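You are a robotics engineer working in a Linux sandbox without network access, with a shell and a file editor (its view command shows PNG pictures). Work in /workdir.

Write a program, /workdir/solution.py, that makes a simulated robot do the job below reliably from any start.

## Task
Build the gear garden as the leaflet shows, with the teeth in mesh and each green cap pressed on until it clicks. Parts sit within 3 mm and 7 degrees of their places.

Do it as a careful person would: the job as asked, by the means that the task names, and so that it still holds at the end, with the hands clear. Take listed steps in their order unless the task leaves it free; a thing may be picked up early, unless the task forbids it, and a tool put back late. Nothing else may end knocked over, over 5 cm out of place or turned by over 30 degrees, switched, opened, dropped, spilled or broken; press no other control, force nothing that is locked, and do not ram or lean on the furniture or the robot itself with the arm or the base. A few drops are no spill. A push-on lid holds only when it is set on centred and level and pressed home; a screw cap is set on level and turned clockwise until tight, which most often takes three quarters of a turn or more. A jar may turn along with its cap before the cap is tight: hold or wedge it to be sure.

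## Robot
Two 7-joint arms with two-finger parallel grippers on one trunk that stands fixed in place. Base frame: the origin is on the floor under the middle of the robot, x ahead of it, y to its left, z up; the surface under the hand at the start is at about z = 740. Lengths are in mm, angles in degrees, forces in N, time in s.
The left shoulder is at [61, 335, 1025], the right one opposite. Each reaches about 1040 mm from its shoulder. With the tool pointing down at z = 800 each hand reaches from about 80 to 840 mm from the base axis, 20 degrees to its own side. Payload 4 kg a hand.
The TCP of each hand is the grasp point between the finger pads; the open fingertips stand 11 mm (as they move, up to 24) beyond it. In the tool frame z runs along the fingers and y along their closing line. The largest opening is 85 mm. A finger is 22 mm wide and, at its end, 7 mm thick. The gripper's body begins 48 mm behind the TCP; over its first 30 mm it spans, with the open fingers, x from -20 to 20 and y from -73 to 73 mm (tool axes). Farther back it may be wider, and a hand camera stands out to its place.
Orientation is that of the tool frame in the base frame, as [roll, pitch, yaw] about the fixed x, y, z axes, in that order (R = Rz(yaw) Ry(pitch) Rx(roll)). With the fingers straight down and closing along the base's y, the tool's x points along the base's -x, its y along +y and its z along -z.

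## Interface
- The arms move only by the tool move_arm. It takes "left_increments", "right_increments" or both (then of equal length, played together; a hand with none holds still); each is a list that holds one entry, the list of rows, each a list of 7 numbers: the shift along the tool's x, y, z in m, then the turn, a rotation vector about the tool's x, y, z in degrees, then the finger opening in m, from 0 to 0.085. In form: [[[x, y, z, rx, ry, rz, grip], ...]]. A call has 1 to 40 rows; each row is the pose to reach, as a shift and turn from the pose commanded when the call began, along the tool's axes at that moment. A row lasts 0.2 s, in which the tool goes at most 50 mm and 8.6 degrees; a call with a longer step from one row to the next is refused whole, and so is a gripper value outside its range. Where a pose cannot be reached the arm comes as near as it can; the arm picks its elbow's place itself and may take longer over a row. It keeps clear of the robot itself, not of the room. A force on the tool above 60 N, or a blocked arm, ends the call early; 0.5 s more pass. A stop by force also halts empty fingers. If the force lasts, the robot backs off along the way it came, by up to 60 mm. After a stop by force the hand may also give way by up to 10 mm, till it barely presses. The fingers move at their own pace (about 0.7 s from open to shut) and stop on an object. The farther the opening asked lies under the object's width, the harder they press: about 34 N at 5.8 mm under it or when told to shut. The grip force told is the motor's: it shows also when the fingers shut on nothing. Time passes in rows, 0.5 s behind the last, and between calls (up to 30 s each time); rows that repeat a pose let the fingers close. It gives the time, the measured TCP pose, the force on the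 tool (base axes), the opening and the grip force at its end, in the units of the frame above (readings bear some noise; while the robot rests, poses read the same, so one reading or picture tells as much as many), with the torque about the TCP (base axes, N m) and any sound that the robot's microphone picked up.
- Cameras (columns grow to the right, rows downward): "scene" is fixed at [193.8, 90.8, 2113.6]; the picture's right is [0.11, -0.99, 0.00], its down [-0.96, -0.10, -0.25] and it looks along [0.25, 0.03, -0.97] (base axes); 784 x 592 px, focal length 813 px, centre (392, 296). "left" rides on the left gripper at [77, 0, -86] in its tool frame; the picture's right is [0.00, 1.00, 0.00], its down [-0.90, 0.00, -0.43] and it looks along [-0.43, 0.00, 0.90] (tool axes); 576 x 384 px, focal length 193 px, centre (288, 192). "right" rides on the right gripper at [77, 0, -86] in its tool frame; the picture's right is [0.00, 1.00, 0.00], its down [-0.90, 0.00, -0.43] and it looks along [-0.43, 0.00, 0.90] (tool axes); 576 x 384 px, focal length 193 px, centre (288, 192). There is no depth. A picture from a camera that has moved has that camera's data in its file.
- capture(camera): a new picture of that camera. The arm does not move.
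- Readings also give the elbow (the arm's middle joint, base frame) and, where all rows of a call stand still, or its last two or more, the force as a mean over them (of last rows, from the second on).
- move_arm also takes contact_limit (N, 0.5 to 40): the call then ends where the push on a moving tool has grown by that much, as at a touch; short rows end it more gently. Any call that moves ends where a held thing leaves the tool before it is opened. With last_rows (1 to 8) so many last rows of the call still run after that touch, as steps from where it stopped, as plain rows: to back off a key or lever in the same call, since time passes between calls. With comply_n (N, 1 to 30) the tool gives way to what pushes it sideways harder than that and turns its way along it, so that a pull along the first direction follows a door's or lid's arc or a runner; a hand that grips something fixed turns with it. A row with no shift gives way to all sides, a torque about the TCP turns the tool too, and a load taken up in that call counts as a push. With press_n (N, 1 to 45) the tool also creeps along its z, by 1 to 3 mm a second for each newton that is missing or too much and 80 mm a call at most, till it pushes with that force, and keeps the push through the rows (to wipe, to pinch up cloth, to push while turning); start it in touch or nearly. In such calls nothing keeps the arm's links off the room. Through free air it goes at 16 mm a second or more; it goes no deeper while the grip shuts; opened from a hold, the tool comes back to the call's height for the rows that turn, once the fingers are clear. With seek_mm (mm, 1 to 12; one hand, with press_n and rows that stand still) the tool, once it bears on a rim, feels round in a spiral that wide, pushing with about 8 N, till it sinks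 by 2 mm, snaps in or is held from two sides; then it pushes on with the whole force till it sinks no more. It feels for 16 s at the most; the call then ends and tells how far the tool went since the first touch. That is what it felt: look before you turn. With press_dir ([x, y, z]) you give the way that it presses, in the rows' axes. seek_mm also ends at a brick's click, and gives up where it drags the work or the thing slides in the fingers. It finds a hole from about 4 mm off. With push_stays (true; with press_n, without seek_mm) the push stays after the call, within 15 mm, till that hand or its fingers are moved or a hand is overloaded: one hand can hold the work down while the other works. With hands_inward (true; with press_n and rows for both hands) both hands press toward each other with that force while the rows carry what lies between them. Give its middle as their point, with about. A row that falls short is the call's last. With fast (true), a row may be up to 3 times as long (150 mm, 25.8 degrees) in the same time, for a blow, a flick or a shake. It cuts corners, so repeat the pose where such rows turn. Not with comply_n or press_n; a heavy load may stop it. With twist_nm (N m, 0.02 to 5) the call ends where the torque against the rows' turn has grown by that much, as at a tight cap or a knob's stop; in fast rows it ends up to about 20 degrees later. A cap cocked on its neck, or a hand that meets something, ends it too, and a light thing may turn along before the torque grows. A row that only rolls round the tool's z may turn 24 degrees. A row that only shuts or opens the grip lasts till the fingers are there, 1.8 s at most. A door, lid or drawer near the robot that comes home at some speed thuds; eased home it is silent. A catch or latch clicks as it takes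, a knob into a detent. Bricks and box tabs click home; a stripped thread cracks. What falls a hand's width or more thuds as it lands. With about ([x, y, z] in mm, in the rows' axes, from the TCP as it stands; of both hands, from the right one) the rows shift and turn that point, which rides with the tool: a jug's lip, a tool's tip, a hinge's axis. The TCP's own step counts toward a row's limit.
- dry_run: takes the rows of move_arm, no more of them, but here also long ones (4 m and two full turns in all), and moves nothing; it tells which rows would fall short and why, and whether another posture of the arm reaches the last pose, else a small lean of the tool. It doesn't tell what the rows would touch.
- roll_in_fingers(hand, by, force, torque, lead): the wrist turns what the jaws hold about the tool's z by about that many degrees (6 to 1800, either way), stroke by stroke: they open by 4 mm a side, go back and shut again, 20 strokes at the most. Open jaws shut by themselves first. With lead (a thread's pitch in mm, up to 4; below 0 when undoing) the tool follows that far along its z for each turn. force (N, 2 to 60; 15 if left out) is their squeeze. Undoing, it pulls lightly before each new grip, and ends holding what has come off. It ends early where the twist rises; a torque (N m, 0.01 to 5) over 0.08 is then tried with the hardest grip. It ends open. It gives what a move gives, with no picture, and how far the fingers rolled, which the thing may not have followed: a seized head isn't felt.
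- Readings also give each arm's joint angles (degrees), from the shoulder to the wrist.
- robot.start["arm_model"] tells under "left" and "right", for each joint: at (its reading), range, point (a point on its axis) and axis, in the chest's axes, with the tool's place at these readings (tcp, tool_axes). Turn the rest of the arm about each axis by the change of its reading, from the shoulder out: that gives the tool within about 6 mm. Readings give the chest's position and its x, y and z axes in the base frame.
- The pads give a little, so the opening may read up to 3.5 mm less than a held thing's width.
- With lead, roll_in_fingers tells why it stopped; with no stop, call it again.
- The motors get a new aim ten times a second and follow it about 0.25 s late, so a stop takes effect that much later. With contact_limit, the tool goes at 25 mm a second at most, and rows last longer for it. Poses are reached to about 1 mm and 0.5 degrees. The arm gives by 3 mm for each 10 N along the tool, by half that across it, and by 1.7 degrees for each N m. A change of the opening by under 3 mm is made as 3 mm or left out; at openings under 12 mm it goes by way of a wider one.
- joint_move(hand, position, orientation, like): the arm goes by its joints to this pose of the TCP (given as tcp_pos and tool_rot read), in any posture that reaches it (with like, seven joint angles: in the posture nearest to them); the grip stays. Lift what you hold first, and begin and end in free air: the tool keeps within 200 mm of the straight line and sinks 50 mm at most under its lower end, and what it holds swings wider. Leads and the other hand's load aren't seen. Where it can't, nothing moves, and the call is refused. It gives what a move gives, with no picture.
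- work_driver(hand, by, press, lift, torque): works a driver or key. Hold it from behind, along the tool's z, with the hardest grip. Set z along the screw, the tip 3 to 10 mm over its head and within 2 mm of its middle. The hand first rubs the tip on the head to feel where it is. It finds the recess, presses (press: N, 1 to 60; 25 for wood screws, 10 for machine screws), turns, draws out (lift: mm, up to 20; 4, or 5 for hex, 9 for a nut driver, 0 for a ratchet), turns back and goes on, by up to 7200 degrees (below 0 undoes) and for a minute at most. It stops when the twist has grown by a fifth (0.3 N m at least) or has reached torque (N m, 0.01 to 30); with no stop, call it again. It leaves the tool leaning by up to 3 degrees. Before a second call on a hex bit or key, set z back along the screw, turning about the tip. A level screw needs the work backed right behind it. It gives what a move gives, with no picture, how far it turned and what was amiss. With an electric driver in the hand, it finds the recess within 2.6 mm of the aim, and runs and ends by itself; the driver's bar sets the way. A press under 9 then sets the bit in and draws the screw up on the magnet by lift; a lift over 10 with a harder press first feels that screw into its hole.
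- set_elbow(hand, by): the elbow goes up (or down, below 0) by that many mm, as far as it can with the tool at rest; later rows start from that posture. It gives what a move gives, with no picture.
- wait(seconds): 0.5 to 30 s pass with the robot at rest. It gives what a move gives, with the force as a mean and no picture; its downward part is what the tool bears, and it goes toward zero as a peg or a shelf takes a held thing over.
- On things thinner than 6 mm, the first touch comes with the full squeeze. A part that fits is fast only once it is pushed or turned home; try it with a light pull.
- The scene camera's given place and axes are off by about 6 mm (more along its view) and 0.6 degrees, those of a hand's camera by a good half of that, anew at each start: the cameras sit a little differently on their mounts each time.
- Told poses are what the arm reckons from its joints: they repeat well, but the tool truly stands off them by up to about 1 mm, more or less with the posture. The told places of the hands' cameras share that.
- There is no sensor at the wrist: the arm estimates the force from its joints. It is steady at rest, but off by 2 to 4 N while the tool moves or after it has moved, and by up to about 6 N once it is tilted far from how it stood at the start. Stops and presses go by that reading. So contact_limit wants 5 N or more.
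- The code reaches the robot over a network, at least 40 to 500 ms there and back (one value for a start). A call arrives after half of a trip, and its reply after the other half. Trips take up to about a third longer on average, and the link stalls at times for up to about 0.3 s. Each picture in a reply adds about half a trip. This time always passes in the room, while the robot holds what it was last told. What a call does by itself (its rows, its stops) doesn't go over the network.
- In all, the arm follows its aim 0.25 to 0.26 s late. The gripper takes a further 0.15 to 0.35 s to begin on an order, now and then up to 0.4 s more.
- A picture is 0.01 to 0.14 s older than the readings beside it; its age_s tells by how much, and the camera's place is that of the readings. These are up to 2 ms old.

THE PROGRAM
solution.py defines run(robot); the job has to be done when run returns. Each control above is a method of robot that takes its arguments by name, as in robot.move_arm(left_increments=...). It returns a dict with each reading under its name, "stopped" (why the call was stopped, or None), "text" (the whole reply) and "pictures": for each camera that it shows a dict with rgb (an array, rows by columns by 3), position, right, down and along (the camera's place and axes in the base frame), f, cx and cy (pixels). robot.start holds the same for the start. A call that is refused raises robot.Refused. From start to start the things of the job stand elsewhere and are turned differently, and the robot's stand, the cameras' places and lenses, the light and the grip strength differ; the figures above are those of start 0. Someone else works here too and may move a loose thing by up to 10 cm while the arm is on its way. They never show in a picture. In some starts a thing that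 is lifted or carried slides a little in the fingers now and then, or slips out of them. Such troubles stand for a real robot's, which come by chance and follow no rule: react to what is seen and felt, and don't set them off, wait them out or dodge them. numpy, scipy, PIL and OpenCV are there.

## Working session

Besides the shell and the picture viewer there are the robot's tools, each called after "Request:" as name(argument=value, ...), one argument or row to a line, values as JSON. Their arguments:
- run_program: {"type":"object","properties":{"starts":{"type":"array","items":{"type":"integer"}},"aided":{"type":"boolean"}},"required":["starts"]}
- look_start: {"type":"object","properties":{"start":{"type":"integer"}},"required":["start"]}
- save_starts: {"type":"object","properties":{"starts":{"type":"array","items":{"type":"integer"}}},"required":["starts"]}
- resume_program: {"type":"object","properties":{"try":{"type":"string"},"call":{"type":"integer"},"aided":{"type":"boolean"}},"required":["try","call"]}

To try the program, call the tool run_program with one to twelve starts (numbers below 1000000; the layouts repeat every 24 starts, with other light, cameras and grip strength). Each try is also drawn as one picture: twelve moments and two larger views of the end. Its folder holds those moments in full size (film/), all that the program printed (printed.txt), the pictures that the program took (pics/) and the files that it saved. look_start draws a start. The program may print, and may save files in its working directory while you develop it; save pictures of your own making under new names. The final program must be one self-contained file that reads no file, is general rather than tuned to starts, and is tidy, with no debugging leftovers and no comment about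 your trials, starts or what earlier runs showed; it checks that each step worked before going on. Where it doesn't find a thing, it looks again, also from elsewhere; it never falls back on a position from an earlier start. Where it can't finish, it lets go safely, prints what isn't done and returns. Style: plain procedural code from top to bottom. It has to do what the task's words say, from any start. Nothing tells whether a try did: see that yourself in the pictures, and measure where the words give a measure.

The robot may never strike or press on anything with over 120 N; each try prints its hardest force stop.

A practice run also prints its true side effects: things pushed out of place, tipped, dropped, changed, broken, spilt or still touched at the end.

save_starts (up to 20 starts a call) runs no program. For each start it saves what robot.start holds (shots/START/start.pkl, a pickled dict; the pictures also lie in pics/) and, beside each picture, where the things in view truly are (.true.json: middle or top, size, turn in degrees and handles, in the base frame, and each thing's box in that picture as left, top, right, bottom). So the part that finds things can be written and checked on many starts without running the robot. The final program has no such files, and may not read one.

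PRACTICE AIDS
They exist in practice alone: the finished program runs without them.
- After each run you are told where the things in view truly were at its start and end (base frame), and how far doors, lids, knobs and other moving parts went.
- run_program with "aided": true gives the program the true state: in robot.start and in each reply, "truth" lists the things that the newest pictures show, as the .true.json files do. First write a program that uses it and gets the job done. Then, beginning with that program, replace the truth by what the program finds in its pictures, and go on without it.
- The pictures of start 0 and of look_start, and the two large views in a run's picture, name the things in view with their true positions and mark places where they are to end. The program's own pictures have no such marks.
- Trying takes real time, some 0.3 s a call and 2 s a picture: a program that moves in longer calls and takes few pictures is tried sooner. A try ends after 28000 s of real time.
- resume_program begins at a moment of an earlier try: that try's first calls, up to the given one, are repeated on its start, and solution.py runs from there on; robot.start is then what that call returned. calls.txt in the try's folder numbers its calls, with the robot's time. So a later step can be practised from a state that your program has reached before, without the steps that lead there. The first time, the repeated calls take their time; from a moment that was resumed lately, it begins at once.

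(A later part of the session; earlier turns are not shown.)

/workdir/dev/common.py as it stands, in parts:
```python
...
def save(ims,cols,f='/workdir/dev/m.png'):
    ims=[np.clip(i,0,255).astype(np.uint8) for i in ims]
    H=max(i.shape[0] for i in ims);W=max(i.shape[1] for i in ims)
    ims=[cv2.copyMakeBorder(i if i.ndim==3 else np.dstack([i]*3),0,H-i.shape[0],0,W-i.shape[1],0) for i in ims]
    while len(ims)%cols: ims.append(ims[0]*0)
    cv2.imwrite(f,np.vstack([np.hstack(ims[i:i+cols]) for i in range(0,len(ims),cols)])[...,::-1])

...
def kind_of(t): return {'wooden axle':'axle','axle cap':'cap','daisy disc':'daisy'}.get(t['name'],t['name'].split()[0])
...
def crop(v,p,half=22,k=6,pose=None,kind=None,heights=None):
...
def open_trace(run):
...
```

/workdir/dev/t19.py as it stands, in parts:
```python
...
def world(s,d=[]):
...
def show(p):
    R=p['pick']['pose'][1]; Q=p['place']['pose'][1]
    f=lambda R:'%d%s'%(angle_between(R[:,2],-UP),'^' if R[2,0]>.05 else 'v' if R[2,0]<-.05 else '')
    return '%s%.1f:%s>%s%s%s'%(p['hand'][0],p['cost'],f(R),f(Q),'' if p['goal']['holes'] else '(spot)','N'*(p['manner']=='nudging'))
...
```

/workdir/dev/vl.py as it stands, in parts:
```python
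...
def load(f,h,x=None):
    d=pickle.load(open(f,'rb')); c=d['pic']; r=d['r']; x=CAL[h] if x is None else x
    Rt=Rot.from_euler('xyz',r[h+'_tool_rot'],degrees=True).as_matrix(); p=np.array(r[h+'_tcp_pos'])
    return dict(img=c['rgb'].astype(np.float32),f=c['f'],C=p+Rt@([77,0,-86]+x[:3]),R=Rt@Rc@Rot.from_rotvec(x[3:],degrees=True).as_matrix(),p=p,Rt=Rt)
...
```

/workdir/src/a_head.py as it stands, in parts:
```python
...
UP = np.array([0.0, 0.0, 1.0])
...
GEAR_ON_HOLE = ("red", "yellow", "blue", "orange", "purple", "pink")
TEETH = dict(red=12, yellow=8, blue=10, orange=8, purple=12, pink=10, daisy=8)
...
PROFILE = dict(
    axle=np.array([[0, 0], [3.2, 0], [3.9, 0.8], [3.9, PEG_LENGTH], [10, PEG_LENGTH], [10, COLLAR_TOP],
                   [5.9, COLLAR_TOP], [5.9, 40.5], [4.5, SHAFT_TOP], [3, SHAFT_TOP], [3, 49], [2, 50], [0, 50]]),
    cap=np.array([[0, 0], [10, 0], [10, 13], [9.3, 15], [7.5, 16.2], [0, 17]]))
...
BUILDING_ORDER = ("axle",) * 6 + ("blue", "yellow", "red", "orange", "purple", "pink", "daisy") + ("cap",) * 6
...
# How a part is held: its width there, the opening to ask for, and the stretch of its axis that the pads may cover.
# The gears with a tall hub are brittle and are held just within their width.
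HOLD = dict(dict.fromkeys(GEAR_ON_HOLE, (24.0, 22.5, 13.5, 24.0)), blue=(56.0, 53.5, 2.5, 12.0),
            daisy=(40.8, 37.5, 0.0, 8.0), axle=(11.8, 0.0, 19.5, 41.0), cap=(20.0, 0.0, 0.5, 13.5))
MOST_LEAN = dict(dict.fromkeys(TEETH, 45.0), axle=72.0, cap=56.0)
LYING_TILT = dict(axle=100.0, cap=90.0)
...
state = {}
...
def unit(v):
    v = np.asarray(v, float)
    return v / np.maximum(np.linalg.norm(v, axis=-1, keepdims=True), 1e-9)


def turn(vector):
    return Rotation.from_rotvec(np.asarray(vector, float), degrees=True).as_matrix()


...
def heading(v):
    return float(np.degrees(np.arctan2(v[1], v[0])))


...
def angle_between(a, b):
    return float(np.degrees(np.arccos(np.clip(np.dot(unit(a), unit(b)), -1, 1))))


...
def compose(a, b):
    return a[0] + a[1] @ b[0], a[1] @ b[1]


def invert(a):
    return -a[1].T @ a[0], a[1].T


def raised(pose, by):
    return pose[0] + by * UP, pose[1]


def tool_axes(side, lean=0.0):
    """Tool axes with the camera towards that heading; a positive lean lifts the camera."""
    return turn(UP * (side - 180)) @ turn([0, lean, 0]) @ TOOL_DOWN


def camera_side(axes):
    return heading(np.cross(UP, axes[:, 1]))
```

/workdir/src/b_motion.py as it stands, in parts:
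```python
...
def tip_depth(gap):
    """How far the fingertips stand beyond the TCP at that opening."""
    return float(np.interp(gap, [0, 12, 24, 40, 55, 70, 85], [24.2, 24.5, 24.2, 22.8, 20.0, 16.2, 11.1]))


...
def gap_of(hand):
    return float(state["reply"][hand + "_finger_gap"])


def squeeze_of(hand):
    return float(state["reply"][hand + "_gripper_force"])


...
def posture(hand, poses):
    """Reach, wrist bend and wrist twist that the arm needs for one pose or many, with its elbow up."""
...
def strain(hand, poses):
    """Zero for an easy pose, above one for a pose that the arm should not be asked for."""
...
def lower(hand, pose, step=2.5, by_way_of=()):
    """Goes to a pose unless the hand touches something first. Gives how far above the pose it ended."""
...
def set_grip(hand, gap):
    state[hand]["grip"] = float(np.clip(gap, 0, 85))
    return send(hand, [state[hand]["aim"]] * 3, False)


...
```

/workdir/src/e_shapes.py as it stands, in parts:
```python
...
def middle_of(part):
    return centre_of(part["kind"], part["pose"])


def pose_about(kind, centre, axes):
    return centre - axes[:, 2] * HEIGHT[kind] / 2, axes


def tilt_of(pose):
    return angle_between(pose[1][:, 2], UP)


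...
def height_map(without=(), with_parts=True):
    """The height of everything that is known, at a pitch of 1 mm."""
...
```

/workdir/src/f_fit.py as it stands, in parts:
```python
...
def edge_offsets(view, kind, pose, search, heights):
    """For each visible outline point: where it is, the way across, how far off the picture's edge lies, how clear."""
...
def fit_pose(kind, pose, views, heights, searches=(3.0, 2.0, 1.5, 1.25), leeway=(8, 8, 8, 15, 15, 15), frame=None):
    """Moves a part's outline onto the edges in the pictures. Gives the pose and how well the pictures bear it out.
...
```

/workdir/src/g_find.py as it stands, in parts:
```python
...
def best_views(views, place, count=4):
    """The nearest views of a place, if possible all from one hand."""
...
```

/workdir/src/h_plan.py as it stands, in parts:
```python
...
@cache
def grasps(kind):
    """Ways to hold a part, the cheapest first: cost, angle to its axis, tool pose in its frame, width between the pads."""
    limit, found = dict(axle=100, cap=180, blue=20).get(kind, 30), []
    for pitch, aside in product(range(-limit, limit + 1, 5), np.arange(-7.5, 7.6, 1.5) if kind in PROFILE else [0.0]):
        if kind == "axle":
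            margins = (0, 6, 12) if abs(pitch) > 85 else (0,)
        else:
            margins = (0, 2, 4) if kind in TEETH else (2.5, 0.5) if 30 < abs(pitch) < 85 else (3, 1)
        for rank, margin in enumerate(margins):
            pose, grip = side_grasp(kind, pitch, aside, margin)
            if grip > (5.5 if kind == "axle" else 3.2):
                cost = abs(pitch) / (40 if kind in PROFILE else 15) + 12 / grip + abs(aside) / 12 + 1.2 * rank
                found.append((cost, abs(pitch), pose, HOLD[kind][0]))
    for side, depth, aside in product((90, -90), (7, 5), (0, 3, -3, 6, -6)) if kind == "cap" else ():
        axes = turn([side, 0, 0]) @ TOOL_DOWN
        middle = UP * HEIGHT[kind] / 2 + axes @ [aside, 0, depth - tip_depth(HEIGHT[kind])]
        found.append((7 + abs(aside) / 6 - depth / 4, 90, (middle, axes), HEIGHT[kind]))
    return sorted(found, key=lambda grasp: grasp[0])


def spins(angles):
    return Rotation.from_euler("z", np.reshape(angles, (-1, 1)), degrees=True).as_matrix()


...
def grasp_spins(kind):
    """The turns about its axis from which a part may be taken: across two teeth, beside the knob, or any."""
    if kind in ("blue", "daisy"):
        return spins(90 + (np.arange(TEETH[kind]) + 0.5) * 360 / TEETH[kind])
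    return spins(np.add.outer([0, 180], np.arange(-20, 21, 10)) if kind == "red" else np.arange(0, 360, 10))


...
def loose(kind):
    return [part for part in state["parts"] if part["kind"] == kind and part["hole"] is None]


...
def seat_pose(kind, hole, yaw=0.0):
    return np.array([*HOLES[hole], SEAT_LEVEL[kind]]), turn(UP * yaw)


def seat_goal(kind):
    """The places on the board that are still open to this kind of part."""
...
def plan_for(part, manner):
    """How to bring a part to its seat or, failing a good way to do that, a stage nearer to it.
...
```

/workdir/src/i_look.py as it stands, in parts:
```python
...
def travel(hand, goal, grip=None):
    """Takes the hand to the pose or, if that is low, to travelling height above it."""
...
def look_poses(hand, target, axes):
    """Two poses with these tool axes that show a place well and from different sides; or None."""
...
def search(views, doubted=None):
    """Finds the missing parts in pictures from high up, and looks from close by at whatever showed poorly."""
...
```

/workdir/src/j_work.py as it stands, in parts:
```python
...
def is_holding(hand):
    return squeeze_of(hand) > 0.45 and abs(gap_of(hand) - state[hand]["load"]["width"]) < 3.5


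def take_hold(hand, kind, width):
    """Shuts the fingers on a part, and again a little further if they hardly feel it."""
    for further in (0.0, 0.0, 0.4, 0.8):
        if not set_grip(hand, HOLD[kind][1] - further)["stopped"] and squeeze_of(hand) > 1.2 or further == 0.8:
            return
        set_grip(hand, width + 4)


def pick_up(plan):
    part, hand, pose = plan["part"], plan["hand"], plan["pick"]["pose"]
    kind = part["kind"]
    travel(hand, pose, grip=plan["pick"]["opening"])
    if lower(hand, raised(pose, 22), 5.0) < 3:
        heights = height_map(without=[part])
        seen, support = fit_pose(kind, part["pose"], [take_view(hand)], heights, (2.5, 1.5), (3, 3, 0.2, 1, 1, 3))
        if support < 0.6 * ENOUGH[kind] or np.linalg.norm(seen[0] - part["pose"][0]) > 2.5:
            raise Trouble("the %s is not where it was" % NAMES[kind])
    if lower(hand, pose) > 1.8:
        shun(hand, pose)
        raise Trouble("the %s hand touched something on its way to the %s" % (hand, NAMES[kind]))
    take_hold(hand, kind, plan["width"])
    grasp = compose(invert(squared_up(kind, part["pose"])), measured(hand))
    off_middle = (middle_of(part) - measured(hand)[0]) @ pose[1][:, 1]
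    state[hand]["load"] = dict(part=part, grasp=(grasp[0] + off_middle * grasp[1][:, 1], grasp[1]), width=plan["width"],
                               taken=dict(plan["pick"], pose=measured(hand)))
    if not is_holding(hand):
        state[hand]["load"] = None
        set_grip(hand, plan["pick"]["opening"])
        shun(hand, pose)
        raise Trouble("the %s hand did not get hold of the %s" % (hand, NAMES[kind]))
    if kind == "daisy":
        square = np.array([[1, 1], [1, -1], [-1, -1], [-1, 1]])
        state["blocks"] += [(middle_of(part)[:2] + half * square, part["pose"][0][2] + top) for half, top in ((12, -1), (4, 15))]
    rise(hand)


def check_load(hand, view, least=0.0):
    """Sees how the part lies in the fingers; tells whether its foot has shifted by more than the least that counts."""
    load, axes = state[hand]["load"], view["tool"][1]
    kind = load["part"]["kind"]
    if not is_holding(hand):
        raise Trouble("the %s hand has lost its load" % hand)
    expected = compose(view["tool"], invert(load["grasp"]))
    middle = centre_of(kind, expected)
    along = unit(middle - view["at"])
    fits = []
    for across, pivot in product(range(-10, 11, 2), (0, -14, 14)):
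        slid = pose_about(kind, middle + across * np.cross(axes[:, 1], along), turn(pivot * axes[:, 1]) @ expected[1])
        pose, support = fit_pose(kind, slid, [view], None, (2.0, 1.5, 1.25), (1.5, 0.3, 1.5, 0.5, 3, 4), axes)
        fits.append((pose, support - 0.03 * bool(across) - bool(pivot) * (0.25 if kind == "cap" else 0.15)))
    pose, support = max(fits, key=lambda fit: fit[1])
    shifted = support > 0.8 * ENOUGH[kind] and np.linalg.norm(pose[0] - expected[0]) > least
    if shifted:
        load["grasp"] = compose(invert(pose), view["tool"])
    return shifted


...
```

```bash
cd /workdir && python - <<'EOF'
import re
def sub(f,a,b,n=1):
    s=open(f).read(); assert s.count(a)>=1,(f,a); open(f,'w').write(s.replace(a,b) if n==0 else s.replace(a,b,n))
sub('src/a_head.py','''# The gears with a tall hub are brittle and are held just within their width.
HOLD = dict(dict.fromkeys(GEAR_ON_HOLE, (24.0, 22.5, 13.5, 24.0)), blue=(56.0, 53.5, 2.5, 12.0),
            daisy=(40.8, 37.5, 0.0, 8.0), axle=(11.8, 0.0, 19.5, 41.0), cap=(20.0, 0.0, 0.5, 13.5))
''','''HOLD = dict(dict.fromkeys(GEAR_ON_HOLE, (21.0, 15.0, 2.5, 12.0)), blue=(56.0, 53.5, 2.5, 12.0),
            daisy=(40.8, 37.5, 0.0, 8.0), axle=(11.8, 0.0, 19.5, 41.0), cap=(20.0, 0.0, 0.5, 13.5))
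# Gears with a tall hub crack if squeezed across, so they are pinched by two teeth, this far from the axis.
PINCH_AT = dict(red=26.3, yellow=14.3, orange=14.3, purple=26.3, pink=20.5)
''')
sub('src/h_plan.py','''@cache
def grasps(kind):
    """Ways to hold a part, the cheapest first: cost, angle to its axis, tool pose in its frame, width between the pads."""
    limit, found = dict(axle=100, cap=180, blue=20).get(kind, 30), []
''','''def tooth_grasp(kind, pitch, side, margin):
    """The tool pose that pinches the two teeth beside a gear's x axis; a positive pitch leans the hand over the gear."""
    width, _, low, high = HOLD[kind]
    lean = turn([0, -pitch, 0])
    tip = 11 * lean[:, 0] + UP * (low + margin + 22 * max(-lean[2, 0], 0))
    tip[0] += PINCH_AT[kind] + (high - low - margin) * max(np.tan(np.radians(pitch)), 0)
    return tip + tip_depth(width) * lean[:, 2], lean @ tool_axes(side)


@cache
def grasps(kind):
    """Ways to hold a part, the cheapest first: cost, angle to its axis, tool pose in its frame, width between the pads."""
    if kind in PINCH_AT:
        return sorted(((1 + max(pitch / 10, -pitch / 4) + (margin + 1) % 3 + 3 * (side == 0), abs(pitch),
                        tooth_grasp(kind, pitch, side, margin), HOLD[kind][0])
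                       for pitch, side, margin in product(range(-10, 26, 5), (0, 180), (0, 2))), key=lambda grasp: grasp[0])
    limit, found = dict(axle=100, cap=180, blue=20).get(kind, 30), []
''')
sub('src/h_plan.py','(margin + 1) % 3','margin')
sub('src/h_plan.py','''    """The turns about its axis from which a part may be taken: across two teeth, beside the knob, or any."""
    if kind in ("blue", "daisy"):
        return spins(90 + (np.arange(TEETH[kind]) + 0.5) * 360 / TEETH[kind])
    return spins(np.add.outer([0, 180], np.arange(-20, 21, 10)) if kind == "red" else np.arange(0, 360, 10))
''','''    """The turns about its axis from which a part may be taken: with two teeth to a side, away from the knob, or any."""
    if kind in PROFILE:
        return spins(np.arange(0, 360, 10))
    gaps = (np.arange(TEETH[kind]) + 0.5) * 360 / TEETH[kind]
    return spins(gaps[abs(gaps - 180) < 110] if kind == "red" else gaps + 90 * (kind not in PINCH_AT))
''')
EOF
cd dev && cat > t40.py <<'EOF'
from t19 import *
for k,p,s in (('red',0,180),('red',20,180),('red',-10,0)):
    g=tooth_grasp(k,p,s,0); tip=g[0]+24.2*g[1][:,2]; print(k,p,s,'corners',tip+11*g[1][:,0],tip-11*g[1][:,0],'z',g[1][:,2])
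for s in range(24):
    world(s); out=[]
    for kind in BUILDING_ORDER[:12]:
        part=loose(kind)[0]
        if kind=='axle':
            h=seat_goal(kind)['holes'][0]; part.update(hole=h,pose=compose(state['board'],seat_pose(kind,h))); continue
        p=plan_for(part,'plain') or plan_for(part,'nudging'); txt=kind[:3]+('[t%d]'%tilt_of(part['pose']) if tilt_of(part['pose'])>3 else '')
        if not p: out.append(txt+' NONE'); state['parts']=[q for q in state['parts'] if q is not part]; continue
        g=invert(p['grasp'])[0]
        out.append(txt+' '+show(p)+(' B' if g[0]<-10 else '')+' o%d/%d'%(p['pick']['opening'],p['place']['opening']))
        part['pose']=compose(p['place']['pose'],invert(p['grasp'])); part['hole']=GEAR_ON_HOLE.index(kind)
    print(s,' | '.join(out[1:]),flush=True)
EOF
timeout 550 python t40.py
```

```text
red 0 180 corners [26.3   0.    2.57] [48.3   0.    2.57] z [ 0.  0. -1.]
red 20 180 corners [29.73  0.    2.57] [50.41  0.   10.09] z [ 0.34  0.   -0.94]
red -10 0 corners [47.98  0.    2.57] [26.31 -0.    6.39] z [-0.17  0.   -0.98]
0 yel l4.0:0>0 o31/31 | red l2.9:0>0 o31/31 | ora l7.2:0>0 o31/27 | pur l2.9:0>0 o31/31 | pin l7.7:4v>4v B o31/31
1 yel l4.5:0>0 o31/31 | red l2.9:0>0 o31/31 | ora l6.4:0>0 o31/31 | pur l3.3:0>0 o31/31 | pin l3.9:0>0 o31/31
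2 yel l4.1:0>0 o31/31 | red l2.9:0>0 o31/31 | ora l5.7:0>0 o31/31 | pur l3.9:0>0 o31/31 | pin l3.9:0>0 o31/31
3 yel l6.5:4^>4^ o31/31 | red l3.0:0>0 o31/31 | ora[t12] l7.2:3^>9v o31/31 | pur l2.9:0>0 o31/31 | pin l4.0:0>0 o31/31
4 yel l4.9:4^>4^ o31/31 | red l2.9:0>0 o31/31 | ora l5.2:0>0 o31/31 | pur l4.4:4^>4^ o31/31 | pin l4.0:0>0 o31/31
5 yel l3.9:0>0 o31/31 | red l3.1:0>0 o31/31 | ora[t16] l9.1:3v>19v o31/31 | pur[t11] l4.4:11v>0 o31/31 | pin l5.1:4^>4^ o31/31
6 yel l4.0:0>0 o31/31 | red l2.9:0>0 o31/31 | ora[t14] l9.5:10^>4v B o31/31 | pur l2.9:0>0 o31/31 | pin l4.0:0>0 o31/31
7 yel l4.5:0>0 o31/31 | red l3.7:0>0 o31/31 | ora l6.5:0>0 o31/31 | pur l3.0:0>0 o31/31 | pin l4.1:0>0 o31/31
8 yel l5.6:4^>4^ o31/31 | red l3.0:0>0 o31/31 | ora l5.7:0>0 o31/31 | pur l3.4:0>0 o31/31 | pin l4.8:0>0 o31/31
9 yel l5.3:0>0 o31/31 | red l3.0:0>0 o31/31 | ora[t14] l8.9:5v>19v o31/31 | pur l2.9:0>0 o31/31 | pin l6.6:9^>9^ o31/31
10 yel l5.4:4^>4^ o31/31 | red l2.9:0>0 o31/31 | ora l5.7:0>0 o31/31 | pur l3.9:0>0 o31/31 | pin l4.0:0>0 o31/31
11 yel l4.2:0>0 o31/31 | red l3.0:0>0 o31/31 | ora l7.2:0>0 o31/27 | pur l2.9:0>0 o31/31 | pin l5.6:0>0 o31/31
12 yel l4.9:4^>4^ o31/31 | red l2.9:0>0 o31/31 | ora[t14] l9.9:7v>19v o31/31 | pur l3.9:0>0 o31/31 | pin l5.3:0>0 o31/31
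13 yel l4.0:0>0 o31/31 | red l2.9:0>0 o31/31 | ora[t14] l8.9:6v>19v o31/31 | pur l2.9:0>0 o31/31 | pin l4.0:0>0 o31/31
14 yel l4.3:0>0 o31/31 | red l2.9:0>0 o31/31 | ora[t15] r10.4:11v>4^ o31/27 | pur l3.1:0>0 o31/31 | pin l4.5:4^>4^ o31/31
15 yel l4.0:0>0 o31/31 | red l2.9:0>0 o31/31 | ora l5.8:4v>4v o31/31 | pur l2.9:0>0 o31/31 | pin l4.0:0>0 o31/31
16 yel[t16] l8.7:4v>19v o31/31 | red l3.0:0>0 o31/31 | ora l6.9:0>0 o31/27 | pur l2.9:0>0 o31/31 | pin l6.7:9^>9^ o31/31
17 yel l4.2:0>0 o31/31 | red l2.9:0>0 o31/31 | ora l5.3:0>0 o31/31 | pur l3.3:0>0 o31/31 | pin l3.9:0>0 o31/31
18 yel l3.9:0>0 o31/31 | red l3.0:0>0 o31/31 | ora[t17] l10.4:6v>19v o31/31 | pur[t14] l6.4:6>9^ o31/31 | pin l4.0:0>0 o31/31
19 yel l4.3:0>0 o31/31 | red l3.0:0>0 o31/31 | ora l6.2:0>0 o31/31 | pur l2.6:0>0 o31/31 | pin l4.0:0>0 o31/31
20 yel l4.4:0>0 o31/31 | red l2.9:0>0 o31/31 | ora l6.5:0>0 o31/27 | pur l2.9:0>0 o31/31 | pin l4.0:0>0 o31/31
21 yel l4.5:0>0 o31/31 | red l2.9:0>0 o31/31 | ora l5.8:0>0 o31/31 | pur l2.9:0>0 o31/31 | pin l4.0:0>0 o31/31
22 yel l6.6:9^>9^ o31/31 | red l2.5:0>0 o31/31 | ora l5.5:0>0 o31/31 | pur l2.9:0>0 o31/31 | pin l4.8:0>0 o31/31
23 yel l4.2:0>0 o31/31 | red l3.0:0>0 o31/31 | ora[t17] r8.5:12v>4^ o31/31 | pur[t11] l5.2:7v>4^ o31/31 | pin l7.7:9^>9^ o31/31
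```

```bash
cd /workdir && cat > dev/sub.py <<'EOF'
def sub(f,a,b,n=1):
    f='/workdir/src/'+f if '/' not in f else f
    s=open(f).read(); assert s.count(a)>=1,(f,a); assert n==0 or s.count(a)==n,(f,a,s.count(a)); open(f,'w').write(s.replace(a,b))
EOF
cd dev && python - <<'EOF'
from sub import sub
sub('j_work.py','''    return squeeze_of(hand) > 0.45 and abs(gap_of(hand) - state[hand]["load"]["width"]) < 3.5


def take_hold(hand, kind, width):
    """Shuts the fingers on a part, and again a little further if they hardly feel it."""
    for further in (0.0, 0.0, 0.4, 0.8):
        if not set_grip(hand, HOLD[kind][1] - further)["stopped"] and squeeze_of(hand) > 1.2 or further == 0.8:
            return
        set_grip(hand, width + 4)
''','''    return squeeze_of(hand) > 2 and abs(gap_of(hand) - state[hand]["load"]["width"]) < 3.5
''')
sub('j_work.py','''    travel(hand, pose, grip=plan["pick"]["opening"])
    if lower(hand, raised(pose, 22), 5.0) < 3:
''','''    near = pose[0] + 22 * (part["pose"][1][:, 2] if kind in TEETH else UP), pose[1]
    travel(hand, near, grip=plan["pick"]["opening"])
    if lower(hand, near, 5.0) < 3:
''')
sub('j_work.py','''    take_hold(hand, kind, plan["width"])
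''','''    set_grip(hand, HOLD[kind][1])
''')
sub('j_work.py','''    along = unit(middle - view["at"])
    fits = []
    for across, pivot in product(range(-10, 11, 2), (0, -14, 14)):
        slid = pose_about(kind, middle + across * np.cross(axes[:, 1], along), turn(pivot * axes[:, 1]) @ expected[1])
        pose, support = fit_pose(kind, slid, [view], None, (2.0, 1.5, 1.25), (1.5, 0.3, 1.5, 0.5, 3, 4), axes)
''','''    aside = np.cross(axes[:, 1], unit(middle - view["at"]))
    pinch = view["tool"][0] + (tip_depth(load["width"]) - 5) * axes[:, 2]
    leeway, fits = (1.5, 1.5 if kind in PINCH_AT else 0.3, 1.5, 0.5, 3, 4), []
    for across, pivot in product(range(-10, 11, 2), (0, -14, 14)):
        slid = compose((pinch + across * aside, turn(pivot * axes[:, 1])), (expected[0] - pinch, expected[1]))
        pose, support = fit_pose(kind, slid, [view], None, (2.0, 1.5, 1.25), leeway, axes)
''')
EOF
cd /workdir; grep -v "refit\|in hand\|seat \|found" runs/023_start43/log.txt | cut -c1-220 | sed -n 1,200p | awk 'NR>18' | head -90
```

```text
  336  484    lower short 0.7 xy [ 0.1 -0. ] F [0.  0.  1.7]
  338  486    grip 21.8 -> 21.5 0.0
  343  491 find_parts 2 views, to #97 missing {}
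  348  497 find_parts 2 views, to #99 missing {}
  348  498 PLAN axle right cost 0.8 pick [426.  -56.3 784.7] lean 0v side 44 open 21.8 | place [590.   11.7 801.8] lean 0v side 40 5 
  358  505    grip 0.0 -> 12.0 24.0
  370  519    lower short -0.0 xy [0.1 0.4] F [-2.3  2.5 -1.1]
  371  521    grip 21.8 -> 21.5 0.1
  376  526 find_parts 2 views, to #104 missing {}
  392  541 find_parts 2 views, to #106 missing {}
  392  544 PLAN axle left cost 3.3 pick [764.9  13.5 796.6] lean 25v side -162 open 21.8 | place [633.5  97.9 805. ] lean 25v side -120 3 
  403  551    grip 0.0 -> 12.0 24.3
  416  567    lower short 0.3 xy [0.1 0.2] F [ 2.4 -0.7  0.6]
  418  569    grip 21.8 -> 21.5 0.0
  422  574 find_parts 2 views, to #111 missing {}
  433  583 TROUBLE in move the left hand fell short of its goal
  452  599 TROUBLE in move the left hand fell short of its goal
  470  617 find_parts 2 views, to #115 missing {}
  476  623 find_parts 2 views, to #117 missing {}
  476  628 PLAN axle left cost 4.3 pick [ 441.  -145.5  768.1] lean 2^ side 47 open 21.8 | place [408.5 -59.3 769.6] lean 0v side 60 None nudging
  487  635    lower short 13.8 xy [ 0.1 -1.6] F [ 1.8 -0.8  1.4]
  487  635 TROUBLE in pick_up the left hand touched something on its way to the axle
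  505  656 find_parts 2 views, to #120 missing {}
  505  664 PLAN axle right cost 4.9 pick [ 440.3 -144.5  768.5] lean 1^ side 48 open 21.8 | place [410.9 -47.4 768.8] lean 0v side -30 None nudging
  519  670    lower short 12.6 xy [-0.1 -0.6] F [-0.7  0.4  0.7]
  519  670 TROUBLE in pick_up the right hand touched something on its way to the axle
  529  680    forget axle [ 618.3 -247.8  762.3] t66 h152 None
  529  680 find_parts 2 views, to #123 missing {}
  538  698 find_parts 2 views, to #125 missing {}
  538  709 PLAN axle right cost 9.0 pick [ 450.2 -144.4  771.5] lean 26^ side 10 open 21.8 | place [416.7 -23.8 770.2] lean 5^ side -60 None nudging
  556  715    lower short 16.5 xy [0.1 0.1] F [-0.9  2.  -2.2]
  556  715 TROUBLE in pick_up the right hand touched something on its way to the axle
  607  774 find_parts 19 views, to #145 missing {}
  648  814 find_parts 2 views, to #151 missing {}
  648  818 PLAN axle left cost 12.9 pick [ 441.3 -152.5  763. ] lean 65^ side 16 open 21.8 | place [597.4  64.2 801.2] lean 55v side 170 4 nudging
  660  824    lower short 16.4 xy [1.4 0.1] F [-1.9  0.4  2.7]
  660  824 TROUBLE in pick_up the left hand touched something on its way to the axle
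  678  837    forget axle [ 473.1 -143.5  774.1] t7 h-158 None
  678  837 find_parts 2 views, to #154 missing {}
  684  848 find_parts 2 views, to #156 missing {}
  684  851 PLAN axle left cost 10.8 pick [ 430.2 -157.5  765.8] lean 49^ side 49 open 21.8 | place [598.1  67.7 802.3] lean 50v side 160 4 nudging
  698  856    lower short 1.6 xy [-0.9 -1.5] F [-0.2 -0.8  3.9]
  700  857    grip 0.0 -> 12.0 23.8
  718  873    lower short 0.3 xy [ 0.4 -0.1] F [-2.5  0.3  2.8]
  720  875    grip 21.8 -> 21.5 0.1
  725  878 find_parts 2 views, to #161 missing {}
  733  887    forget axle [ 465.7 -145.9  754.2] t120 h-163 err [ 0.7 -8.9  0.2] t119 None
  733  892 find_parts 2 views, to #163 missing {}
  745  902 find_parts 2 views, to #165 missing {}
  774  921    forget axle [581.2 -85.8 763.4] t62 h-171 None
  774  921 find_parts 2 views, to #167 missing {}
  774  922 PLAN axle right cost 2.1 pick [645.8 -69.9 776.3] lean 0v side 15 open 30.0 | place [ 726.  -279.3  767.6] lean 0v side 10 None clearing
  780  925 TROUBLE in pick_up the cap is not where it was
  791  937 find_parts 2 views, to #170 missing {}
  806  948 find_parts 2 views, to #172 missing {}
  819  957 find_parts 2 views, to #174 missing {}
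  823  960    forget axle [529.2 -30.1 763.3] t63 h-168 None
  823  960 find_parts 2 views, to #176 missing {}
  833  971 find_parts 2 views, to #178 missing {}
  886 1015 find_parts 19 views, to #197 missing {}
  905 1029 find_parts 2 views, to #199 missing {}
  919 1042 find_parts 2 views, to #201 missing {}
  934 1056 find_parts 2 views, to #203 missing {}
  948 1069 find_parts 2 views, to #205 missing {}
  963 1082 find_parts 2 views, to #207 missing {}
  978 1092 find_parts 2 views, to #209 missing {}
  982 1095    forget axle [529.7 -31.6 764.9] t72 h-177 None
  982 1095 find_parts 2 views, to #211 missing {}
  992 1107 find_parts 2 views, to #213 missing {}
 1002 1112 end
```

```bash
cd /workdir/dev && rm -f m.png && cat > t41.py <<'EOF'
from common import *
V=open_trace('023_start43')
ims=[]
for n in (116,117,162,163):
    v=V[n]; ims.append(crop(v,np.array([450,-145,755.]),half=50,k=4))
    print(n,[(t['centre'],t['tilt'],t['yaw']) for t in v['truth'] if np.linalg.norm(np.array(t['centre'])-[450,-145,755])<70])
for n in (176,211):
    v=V[n]; ims.append(crop(v,np.array([529,-30,763.]),half=50,k=4))
print([(b[0].round().tolist(), round(b[1])) for b in state['blocks'][:4]])
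for p in V[117]['parts']:
    if p['kind']=='axle': print(middle_of(p),tilt_of(p['pose']),heading(p['pose'][1][:,2]),p['hole'],p['support'])
save(ims,3)
EOF
timeout 100 python t41.py
```

```text
116 [([444.0, -140.0, 748.0], 100, -179.0), ([465.0, -144.0, 754.0], 118, -70.0)]
117 [([444.0, -140.0, 748.0], 100, -179.0), ([465.0, -144.0, 754.0], 118, -70.0)]
162 [([465.0, -137.0, 754.0], 119, -45.0)]
163 [([465.0, -137.0, 754.0], 119, -45.0)]
[([[676.0, 255.0], [676.0, -25.0], [516.0, -25.0], [516.0, 255.0]], 772), ([[468.0, 475.0], [470.0, -246.0], [955.0, -244.0], [952.0, 477.0]], 750), ([[506.0, -83.0], [506.0, -211.0], [590.0, -211.0], [590.0, -83.0]], 771), ([[1106.0, 320.0], [1034.0, 321.0], [834.0, 321.0], [830.0, -98.0], [902.0, -99.0], [1102.0, -99.0]], 1001)]
[586.27 218.28 783.66] 0.0 0.0 0 0.7663613489507356
[638.73 106.84 783.66] 0.0 0.0 3 0.7540764144186503
[609.24 142.09 783.66] 0.0 0.0 2 0.7127533772944847
[ 465.59 -144.86  755.5 ] 119.52962341203455 -164.8921110594975 None 0.6869460641320235
[590.81  11.47 783.66] 0.0 0.0 5 0.7372334880469599
[ 444.57 -140.34  749.74] 99.85130124025642 -131.32695063058546 None 0.4686122139512272
```

View /workdir/dev/m.png

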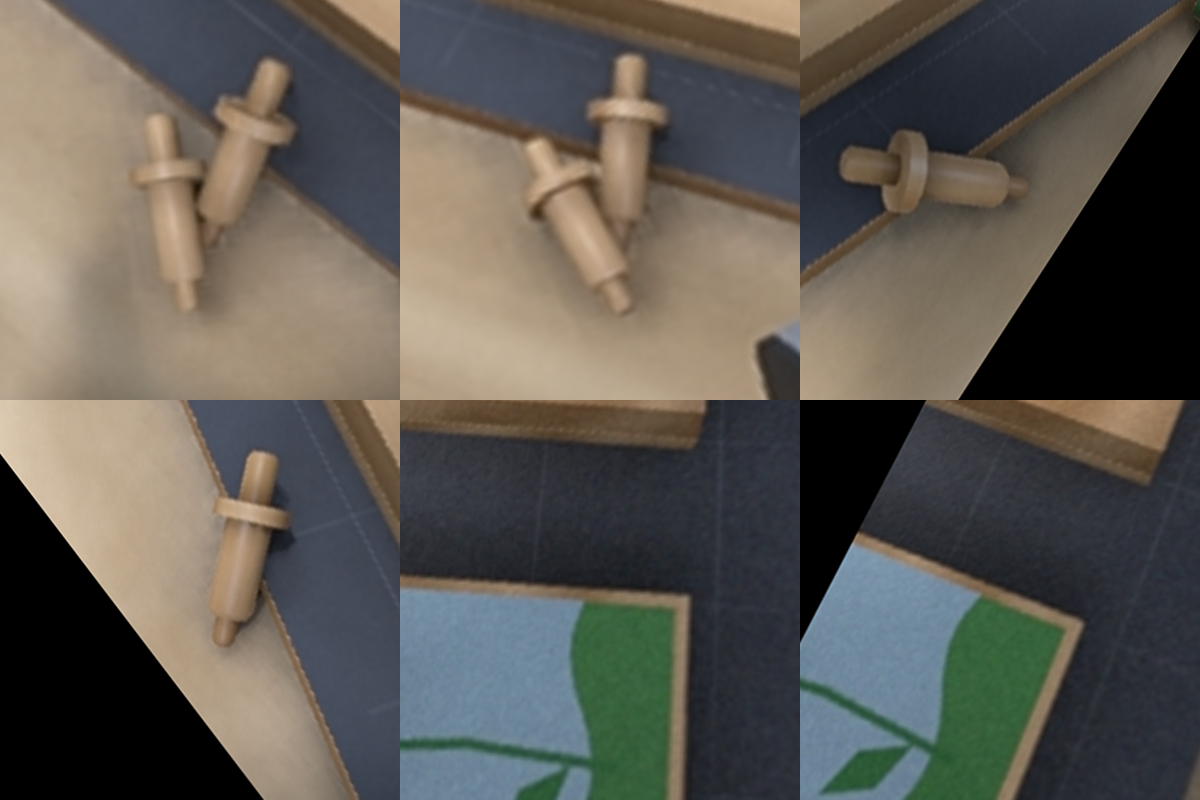

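```bash
cd /workdir && cat runs/02[0-3]_start*/log.txt | grep -E "(refit #[0-9]+ True|found) [0-9.]+ axle" | python -c "
import sys,re,numpy as np
T={}
for l in sys.stdin:
    m=re.search(r'(refit|found).*? (0\.\d\d) axle (\[.*?\]) t(\d+) h(-?\d+)(.*)',l); k=(m[1],'err' in m[6],int(m[4])>30)
    T.setdefault(k,[]).append((float(m[2]),m[3],m[4],m[5]))
for k,v in sorted(T.items()):
    s=np.array([x[0] for x in v]); print(k,len(v),np.percentile(s,[0,5,25,50,100]))
    if not k[1]: print('   ',sorted(set((x[0],tuple(round(float(a)) for a in x[1][1:-1].split()),x[2]) for x in v))[:40])
"
```

```text
('found', False, False) 2 [0.39   0.4005 0.4425 0.495  0.6   ]
    [(0.39, (473, -144, 774), '7'), (0.6, (391, 309, 765), '6')]
('found', False, True) 11 [0.35  0.36  0.375 0.39  0.6  ]
    [(0.35, (524, 409, 757), '91'), (0.37, (471, 247, 764), '66'), (0.37, (618, -248, 762), '66'), (0.38, (529, -30, 763), '63'), (0.39, (530, -32, 765), '72'), (0.39, (679, 382, 758), '110'), (0.41, (581, -86, 763), '62'), (0.44, (496, 247, 786), '60'), (0.53, (616, 96, 790), '61'), (0.54, (531, -26, 763), '80'), (0.6, (617, 125, 788), '55')]
('found', True, False) 52 [0.38   0.3955 0.465  0.57   0.75  ]
('found', True, True) 30 [0.37   0.3745 0.46   0.575  0.75  ]
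('refit', False, True) 4 [0.33  0.336 0.36  0.37  0.39 ]
    [(0.33, (530, 409, 758), '88'), (0.37, (532, 409, 758), '94'), (0.37, (532, 410, 758), '94'), (0.39, (531, 410, 758), '94')]
('refit', True, False) 118 [0.35  0.44  0.67  0.735 0.86 ]
('refit', True, True) 68 [0.39   0.4135 0.525  0.59   0.79  ]
```

```bash
cd /workdir/dev && cat > t42.py <<'EOF'
from common import *
def groups(pose,views,heights):
    found=[e for e in (edge_offsets(v,'axle',pose,1.25,heights) for v in views) if e is not None]
    if not found: return None
    P,A,O,C=(np.concatenate([e[i] for e in found]) for i in range(4)); G=np.concatenate([np.full(len(e[0]),e[4]) for e in found])
    m=C*np.exp(-(O/G/.9)**2); r=np.linalg.norm(np.cross(P-pose[0],pose[1][:,2]),axis=1); end=np.abs(A@pose[1][:,2])>.5
    return m.mean(),m[~end].mean(),m[end].mean() if end.any() else 0,m[r>8].mean() if (r>8).any() else 0
rows=[]
for run in sorted(glob.glob('/workdir/runs/02[0-3]_start*/trace.pkl')):
    run=run.split('/')[3]; V=open_trace(run+'/' if 0 else run); seen=set(); truth=[]
    for n in range(1,len(V)):
        truth=[t for v in V[max(1,n-40):n+1] for t in v['truth'] if kind_of(t)=='axle']
        for p in V[n]['parts']:
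            key=tuple(p['pose'][0].round(2))
            if p['kind']!='axle' or p['hole'] is not None or key in seen or tilt_of(p['pose'])<20: continue
            seen.add(key); c=middle_of(p); state['parts']=[q for q in V[n]['parts'] if q is not p]; H=height_map()
            best=None
            for vs in (V[n-2:n],V[max(1,n-19):n],V[max(1,n-45):n]):
                vs=best_views(vs,c); g=vs and groups(p['pose'],vs,H)
                if g and (not best or abs(g[0]-p['support'])<abs(best[0]-p['support'])): best=g
            d=min(np.linalg.norm(np.array(t['centre'])-c) for t in truth)
            if best: rows.append((d<4,run,n,c.round(),round(tilt_of(p['pose'])),round(p['support'],2),np.round(best,2)))
for r in rows:
    if not r[0] or r[6][2]<.4 or r[5]<.42: print(*r)
print(np.percentile([r[6] for r in rows if r[0]],[0,5,25,50],axis=0))
EOF
timeout 550 python t42.py
```

```text
True 020_start0 38 [416. -85. 749.] 100 0.43 [0.37 0.38 0.34 0.36]
True 020_start0 38 [442. -70. 749.] 100 0.38 [0.39 0.4  0.38 0.5 ]
True 020_start0 47 [ 381. -199.  749.] 100 0.75 [0.05 0.05 0.06 0.06]
True 020_start3 47 [ 602. -234.  748.] 100 0.53 [0.08 0.06 0.1  0.07]
True 020_start4 38 [ 580. -244.  749.] 100 0.41 [0.41 0.43 0.37 0.36]
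True 020_start4 42 [ 579. -244.  749.] 101 0.41 [0.41 0.44 0.38 0.39]
True 020_start4 45 [ 382. -221.  750.] 100 0.41 [0.04 0.02 0.06 0.03]
False 020_start4 47 [ 385. -224.  748.] 98 0.39 [0.39 0.42 0.35 0.49]
True 020_start4 49 [ 384. -224.  747.] 100 0.41 [0.41 0.44 0.37 0.52]
True 020_start9 39 [628.  83. 758.] 100 0.57 [0.52 0.7  0.34 0.4 ]
True 020_start9 76 [416.  95. 748.] 100 0.79 [0.04 0.03 0.04 0.04]
True 023_start24 45 [ 381. -200.  751.] 100 0.76 [0.06 0.06 0.06 0.05]
False 023_start27 40 [531. -26. 763.] 80 0.54 [0.54 0.54 0.54 0.55]
True 023_start27 45 [ 595. -234.  748.] 100 0.49 [0.07 0.09 0.04 0.07]
False 023_start27 82 [616.  96. 790.] 61 0.53 [0.61 0.61 0.   0.58]
False 023_start27 84 [471. 247. 764.] 66 0.37 [0.35 0.35 0.   0.43]
False 023_start27 93 [617. 125. 788.] 55 0.6 [0.45 0.45 0.   0.46]
False 023_start27 95 [496. 247. 786.] 60 0.44 [0.42 0.41 0.7  0.34]
True 023_start28 38 [ 579. -243.  748.] 100 0.37 [0.36 0.37 0.33 0.36]
True 023_start28 40 [ 578. -243.  749.] 100 0.42 [0.42 0.44 0.39 0.43]
True 023_start28 45 [ 380. -219.  748.] 100 0.49 [0.04 0.02 0.06 0.05]
False 023_start33 39 [679. 382. 758.] 110 0.39 [0.35 0.56 0.07 0.15]
False 023_start33 50 [524. 409. 757.] 91 0.35 [0.36 0.46 0.24 0.2 ]
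True 023_start33 74 [420. 145. 750.] 100 0.73 [0.07 0.1  0.03 0.03]
True 023_start33 99 [461.  43. 754.] 78 0.63 [0.29 0.37 0.17 0.24]
False 023_start33 134 [530. 409. 758.] 88 0.33 [0.33 0.51 0.1  0.02]
False 023_start33 136 [532. 409. 758.] 94 0.37 [0.38 0.57 0.12 0.02]
False 023_start33 138 [532. 410. 758.] 94 0.37 [0.37 0.57 0.11 0.01]
False 023_start33 140 [531. 409. 758.] 94 0.39 [0.39 0.58 0.13 0.03]
True 023_start43 39 [ 444. -140.  748.] 100 0.37 [0.38 0.36 0.4  0.45]
True 023_start43 100 [ 444. -141.  747.] 100 0.37 [0.38 0.38 0.37 0.42]
True 023_start43 118 [ 445. -141.  748.] 102 0.39 [0.38 0.41 0.35 0.38]
True 023_start43 121 [ 444. -140.  748.] 101 0.39 [0.39 0.32 0.48 0.5 ]
False 023_start43 121 [ 618. -248.  762.] 66 0.37 [0.46 0.48 0.11 0.62]
True 023_start43 126 [ 443. -140.  747.] 98 0.34 [0.34 0.32 0.37 0.4 ]
True 023_start43 152 [ 444. -141.  748.] 98 0.36 [0.36 0.37 0.35 0.35]
True 023_start43 155 [ 445. -141.  749.] 98 0.41 [0.41 0.36 0.47 0.51]
False 023_start43 164 [581. -86. 763.] 62 0.41 [0.41 0.41 0.   0.4 ]
False 023_start43 173 [529. -30. 763.] 63 0.38 [0.38 0.46 0.15 0.26]
False 023_start43 208 [530. -32. 765.] 72 0.39 [0.45 0.52 0.22 0.16]
[[0.04 0.02 0.03 0.03]
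 [0.07 0.09 0.07 0.07]
 [0.49 0.48 0.47 0.49]
 [0.58 0.59 0.56 0.58]]
```

```bash
cd /workdir && awk '{print}' runs/023_start43/calls.txt | grep -n -E " 4(2[0-9]|3[0-9]|4[0-9]|5[0-3])(\.[0-9])? s" | cut -c1-260 | head -40; head -5 runs/023_start43/calls.txt | cut -c1-200
```

```text
332:332 420.6 s move_arm
333:333 420.7 s capture
334:334 422.3 s move_arm
335:335 422.4 s capture
336:336 423.8 s dry_run
337:337 429.1 s move_arm
338:338 429.2 s capture
339:339 431.1 s move_arm
340:340 431.9 s move_arm
341:341 432.8 s move_arm
342:342 433.0 s dry_run
343:343 438.9 s move_arm
344:344 440.5 s joint_move
345:345 441.7 s dry_run
346:346 447.0 s move_arm
347:347 448.0 s move_arm
348:348 448.1 s capture
349:349 450.0 s move_arm
350:350 450.9 s move_arm
351:351 451.7 s move_arm
352:352 451.8 s dry_run
1 6.7 s joint_move
2 13.6 s joint_move
3 13.8 s dry_run
4 17.0 s move_arm
5 18.0 s move_arm
```

```bash
cd /workdir/dev && cat > t43.py <<'EOF'
from common import *
V=open_trace('023_start43')
for n in (111,112,113,114,115,116,117): v=V[n]; print(n,v['time'],v['hand'],v['tool'][0],camera_side(v['tool'][1]),angle_between(v['tool'][1][:,2],-UP),np.round(posture(v['hand'],v['tool'])),strain(v['hand'],v['tool']))
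v=V[112]; state['left'].update(last_view=v,aim=v['tool']); state['reply']=dict(state['reply'],left_finger_gap=85.)
P=look_poses('left',np.array([444.5,-140.3,749.7]),v['tool'][1])
for p in P: print(p[0],np.round(posture('left',p)),strain('left',p))
print(repr(P[1][0]-P[0][0]))
EOF
timeout 100 python t43.py
```

```text
111 422.3 left [616.9 189.7 855.6] -120.3 24.299999999999997 [565.  57.  76.] 0.0
112 429.1 left [ 395.9 -123.4  848.7] 15.97055021951748 64.40037629829749 [ 542.   74. -144.] 0.8519330674283907
113 448.0 left [ 395.9 -123.1  849.8] 15.949838449703238 64.20105464502264 [ 540.   74. -144.] 0.8595651846341965
114 468.0 left [ 332.8 -174.   853.4] 47.599999999999994 0.19999999999981224 [ 593.   61. -109.] 0.0
115 469.8 left [ 448.1 -224.8  852.9] 47.59947640308523 0.3162276215233868 [ 695.   79. -103.] 0.8127478827992988
116 473.9 left [ 431.6 -155.8  850.9] 48.54484202416464 54.70055608971592 [ 710.  104. -123.] 0.9533514575299836
117 475.5 left [ 333.4 -175.8  851.7] 48.481512807346824 54.600062017007325 [ 708.  109. -129.] 0.8101355552712256
[ 331.85 -110.13  849.15] [ 524.   76. -148.] 0.9545194173614483
[ 397.82 -195.26  849.15] [ 613.   79. -133.] 0.5757780232711702
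array([ 65.97, -85.13,   0.  ])
```

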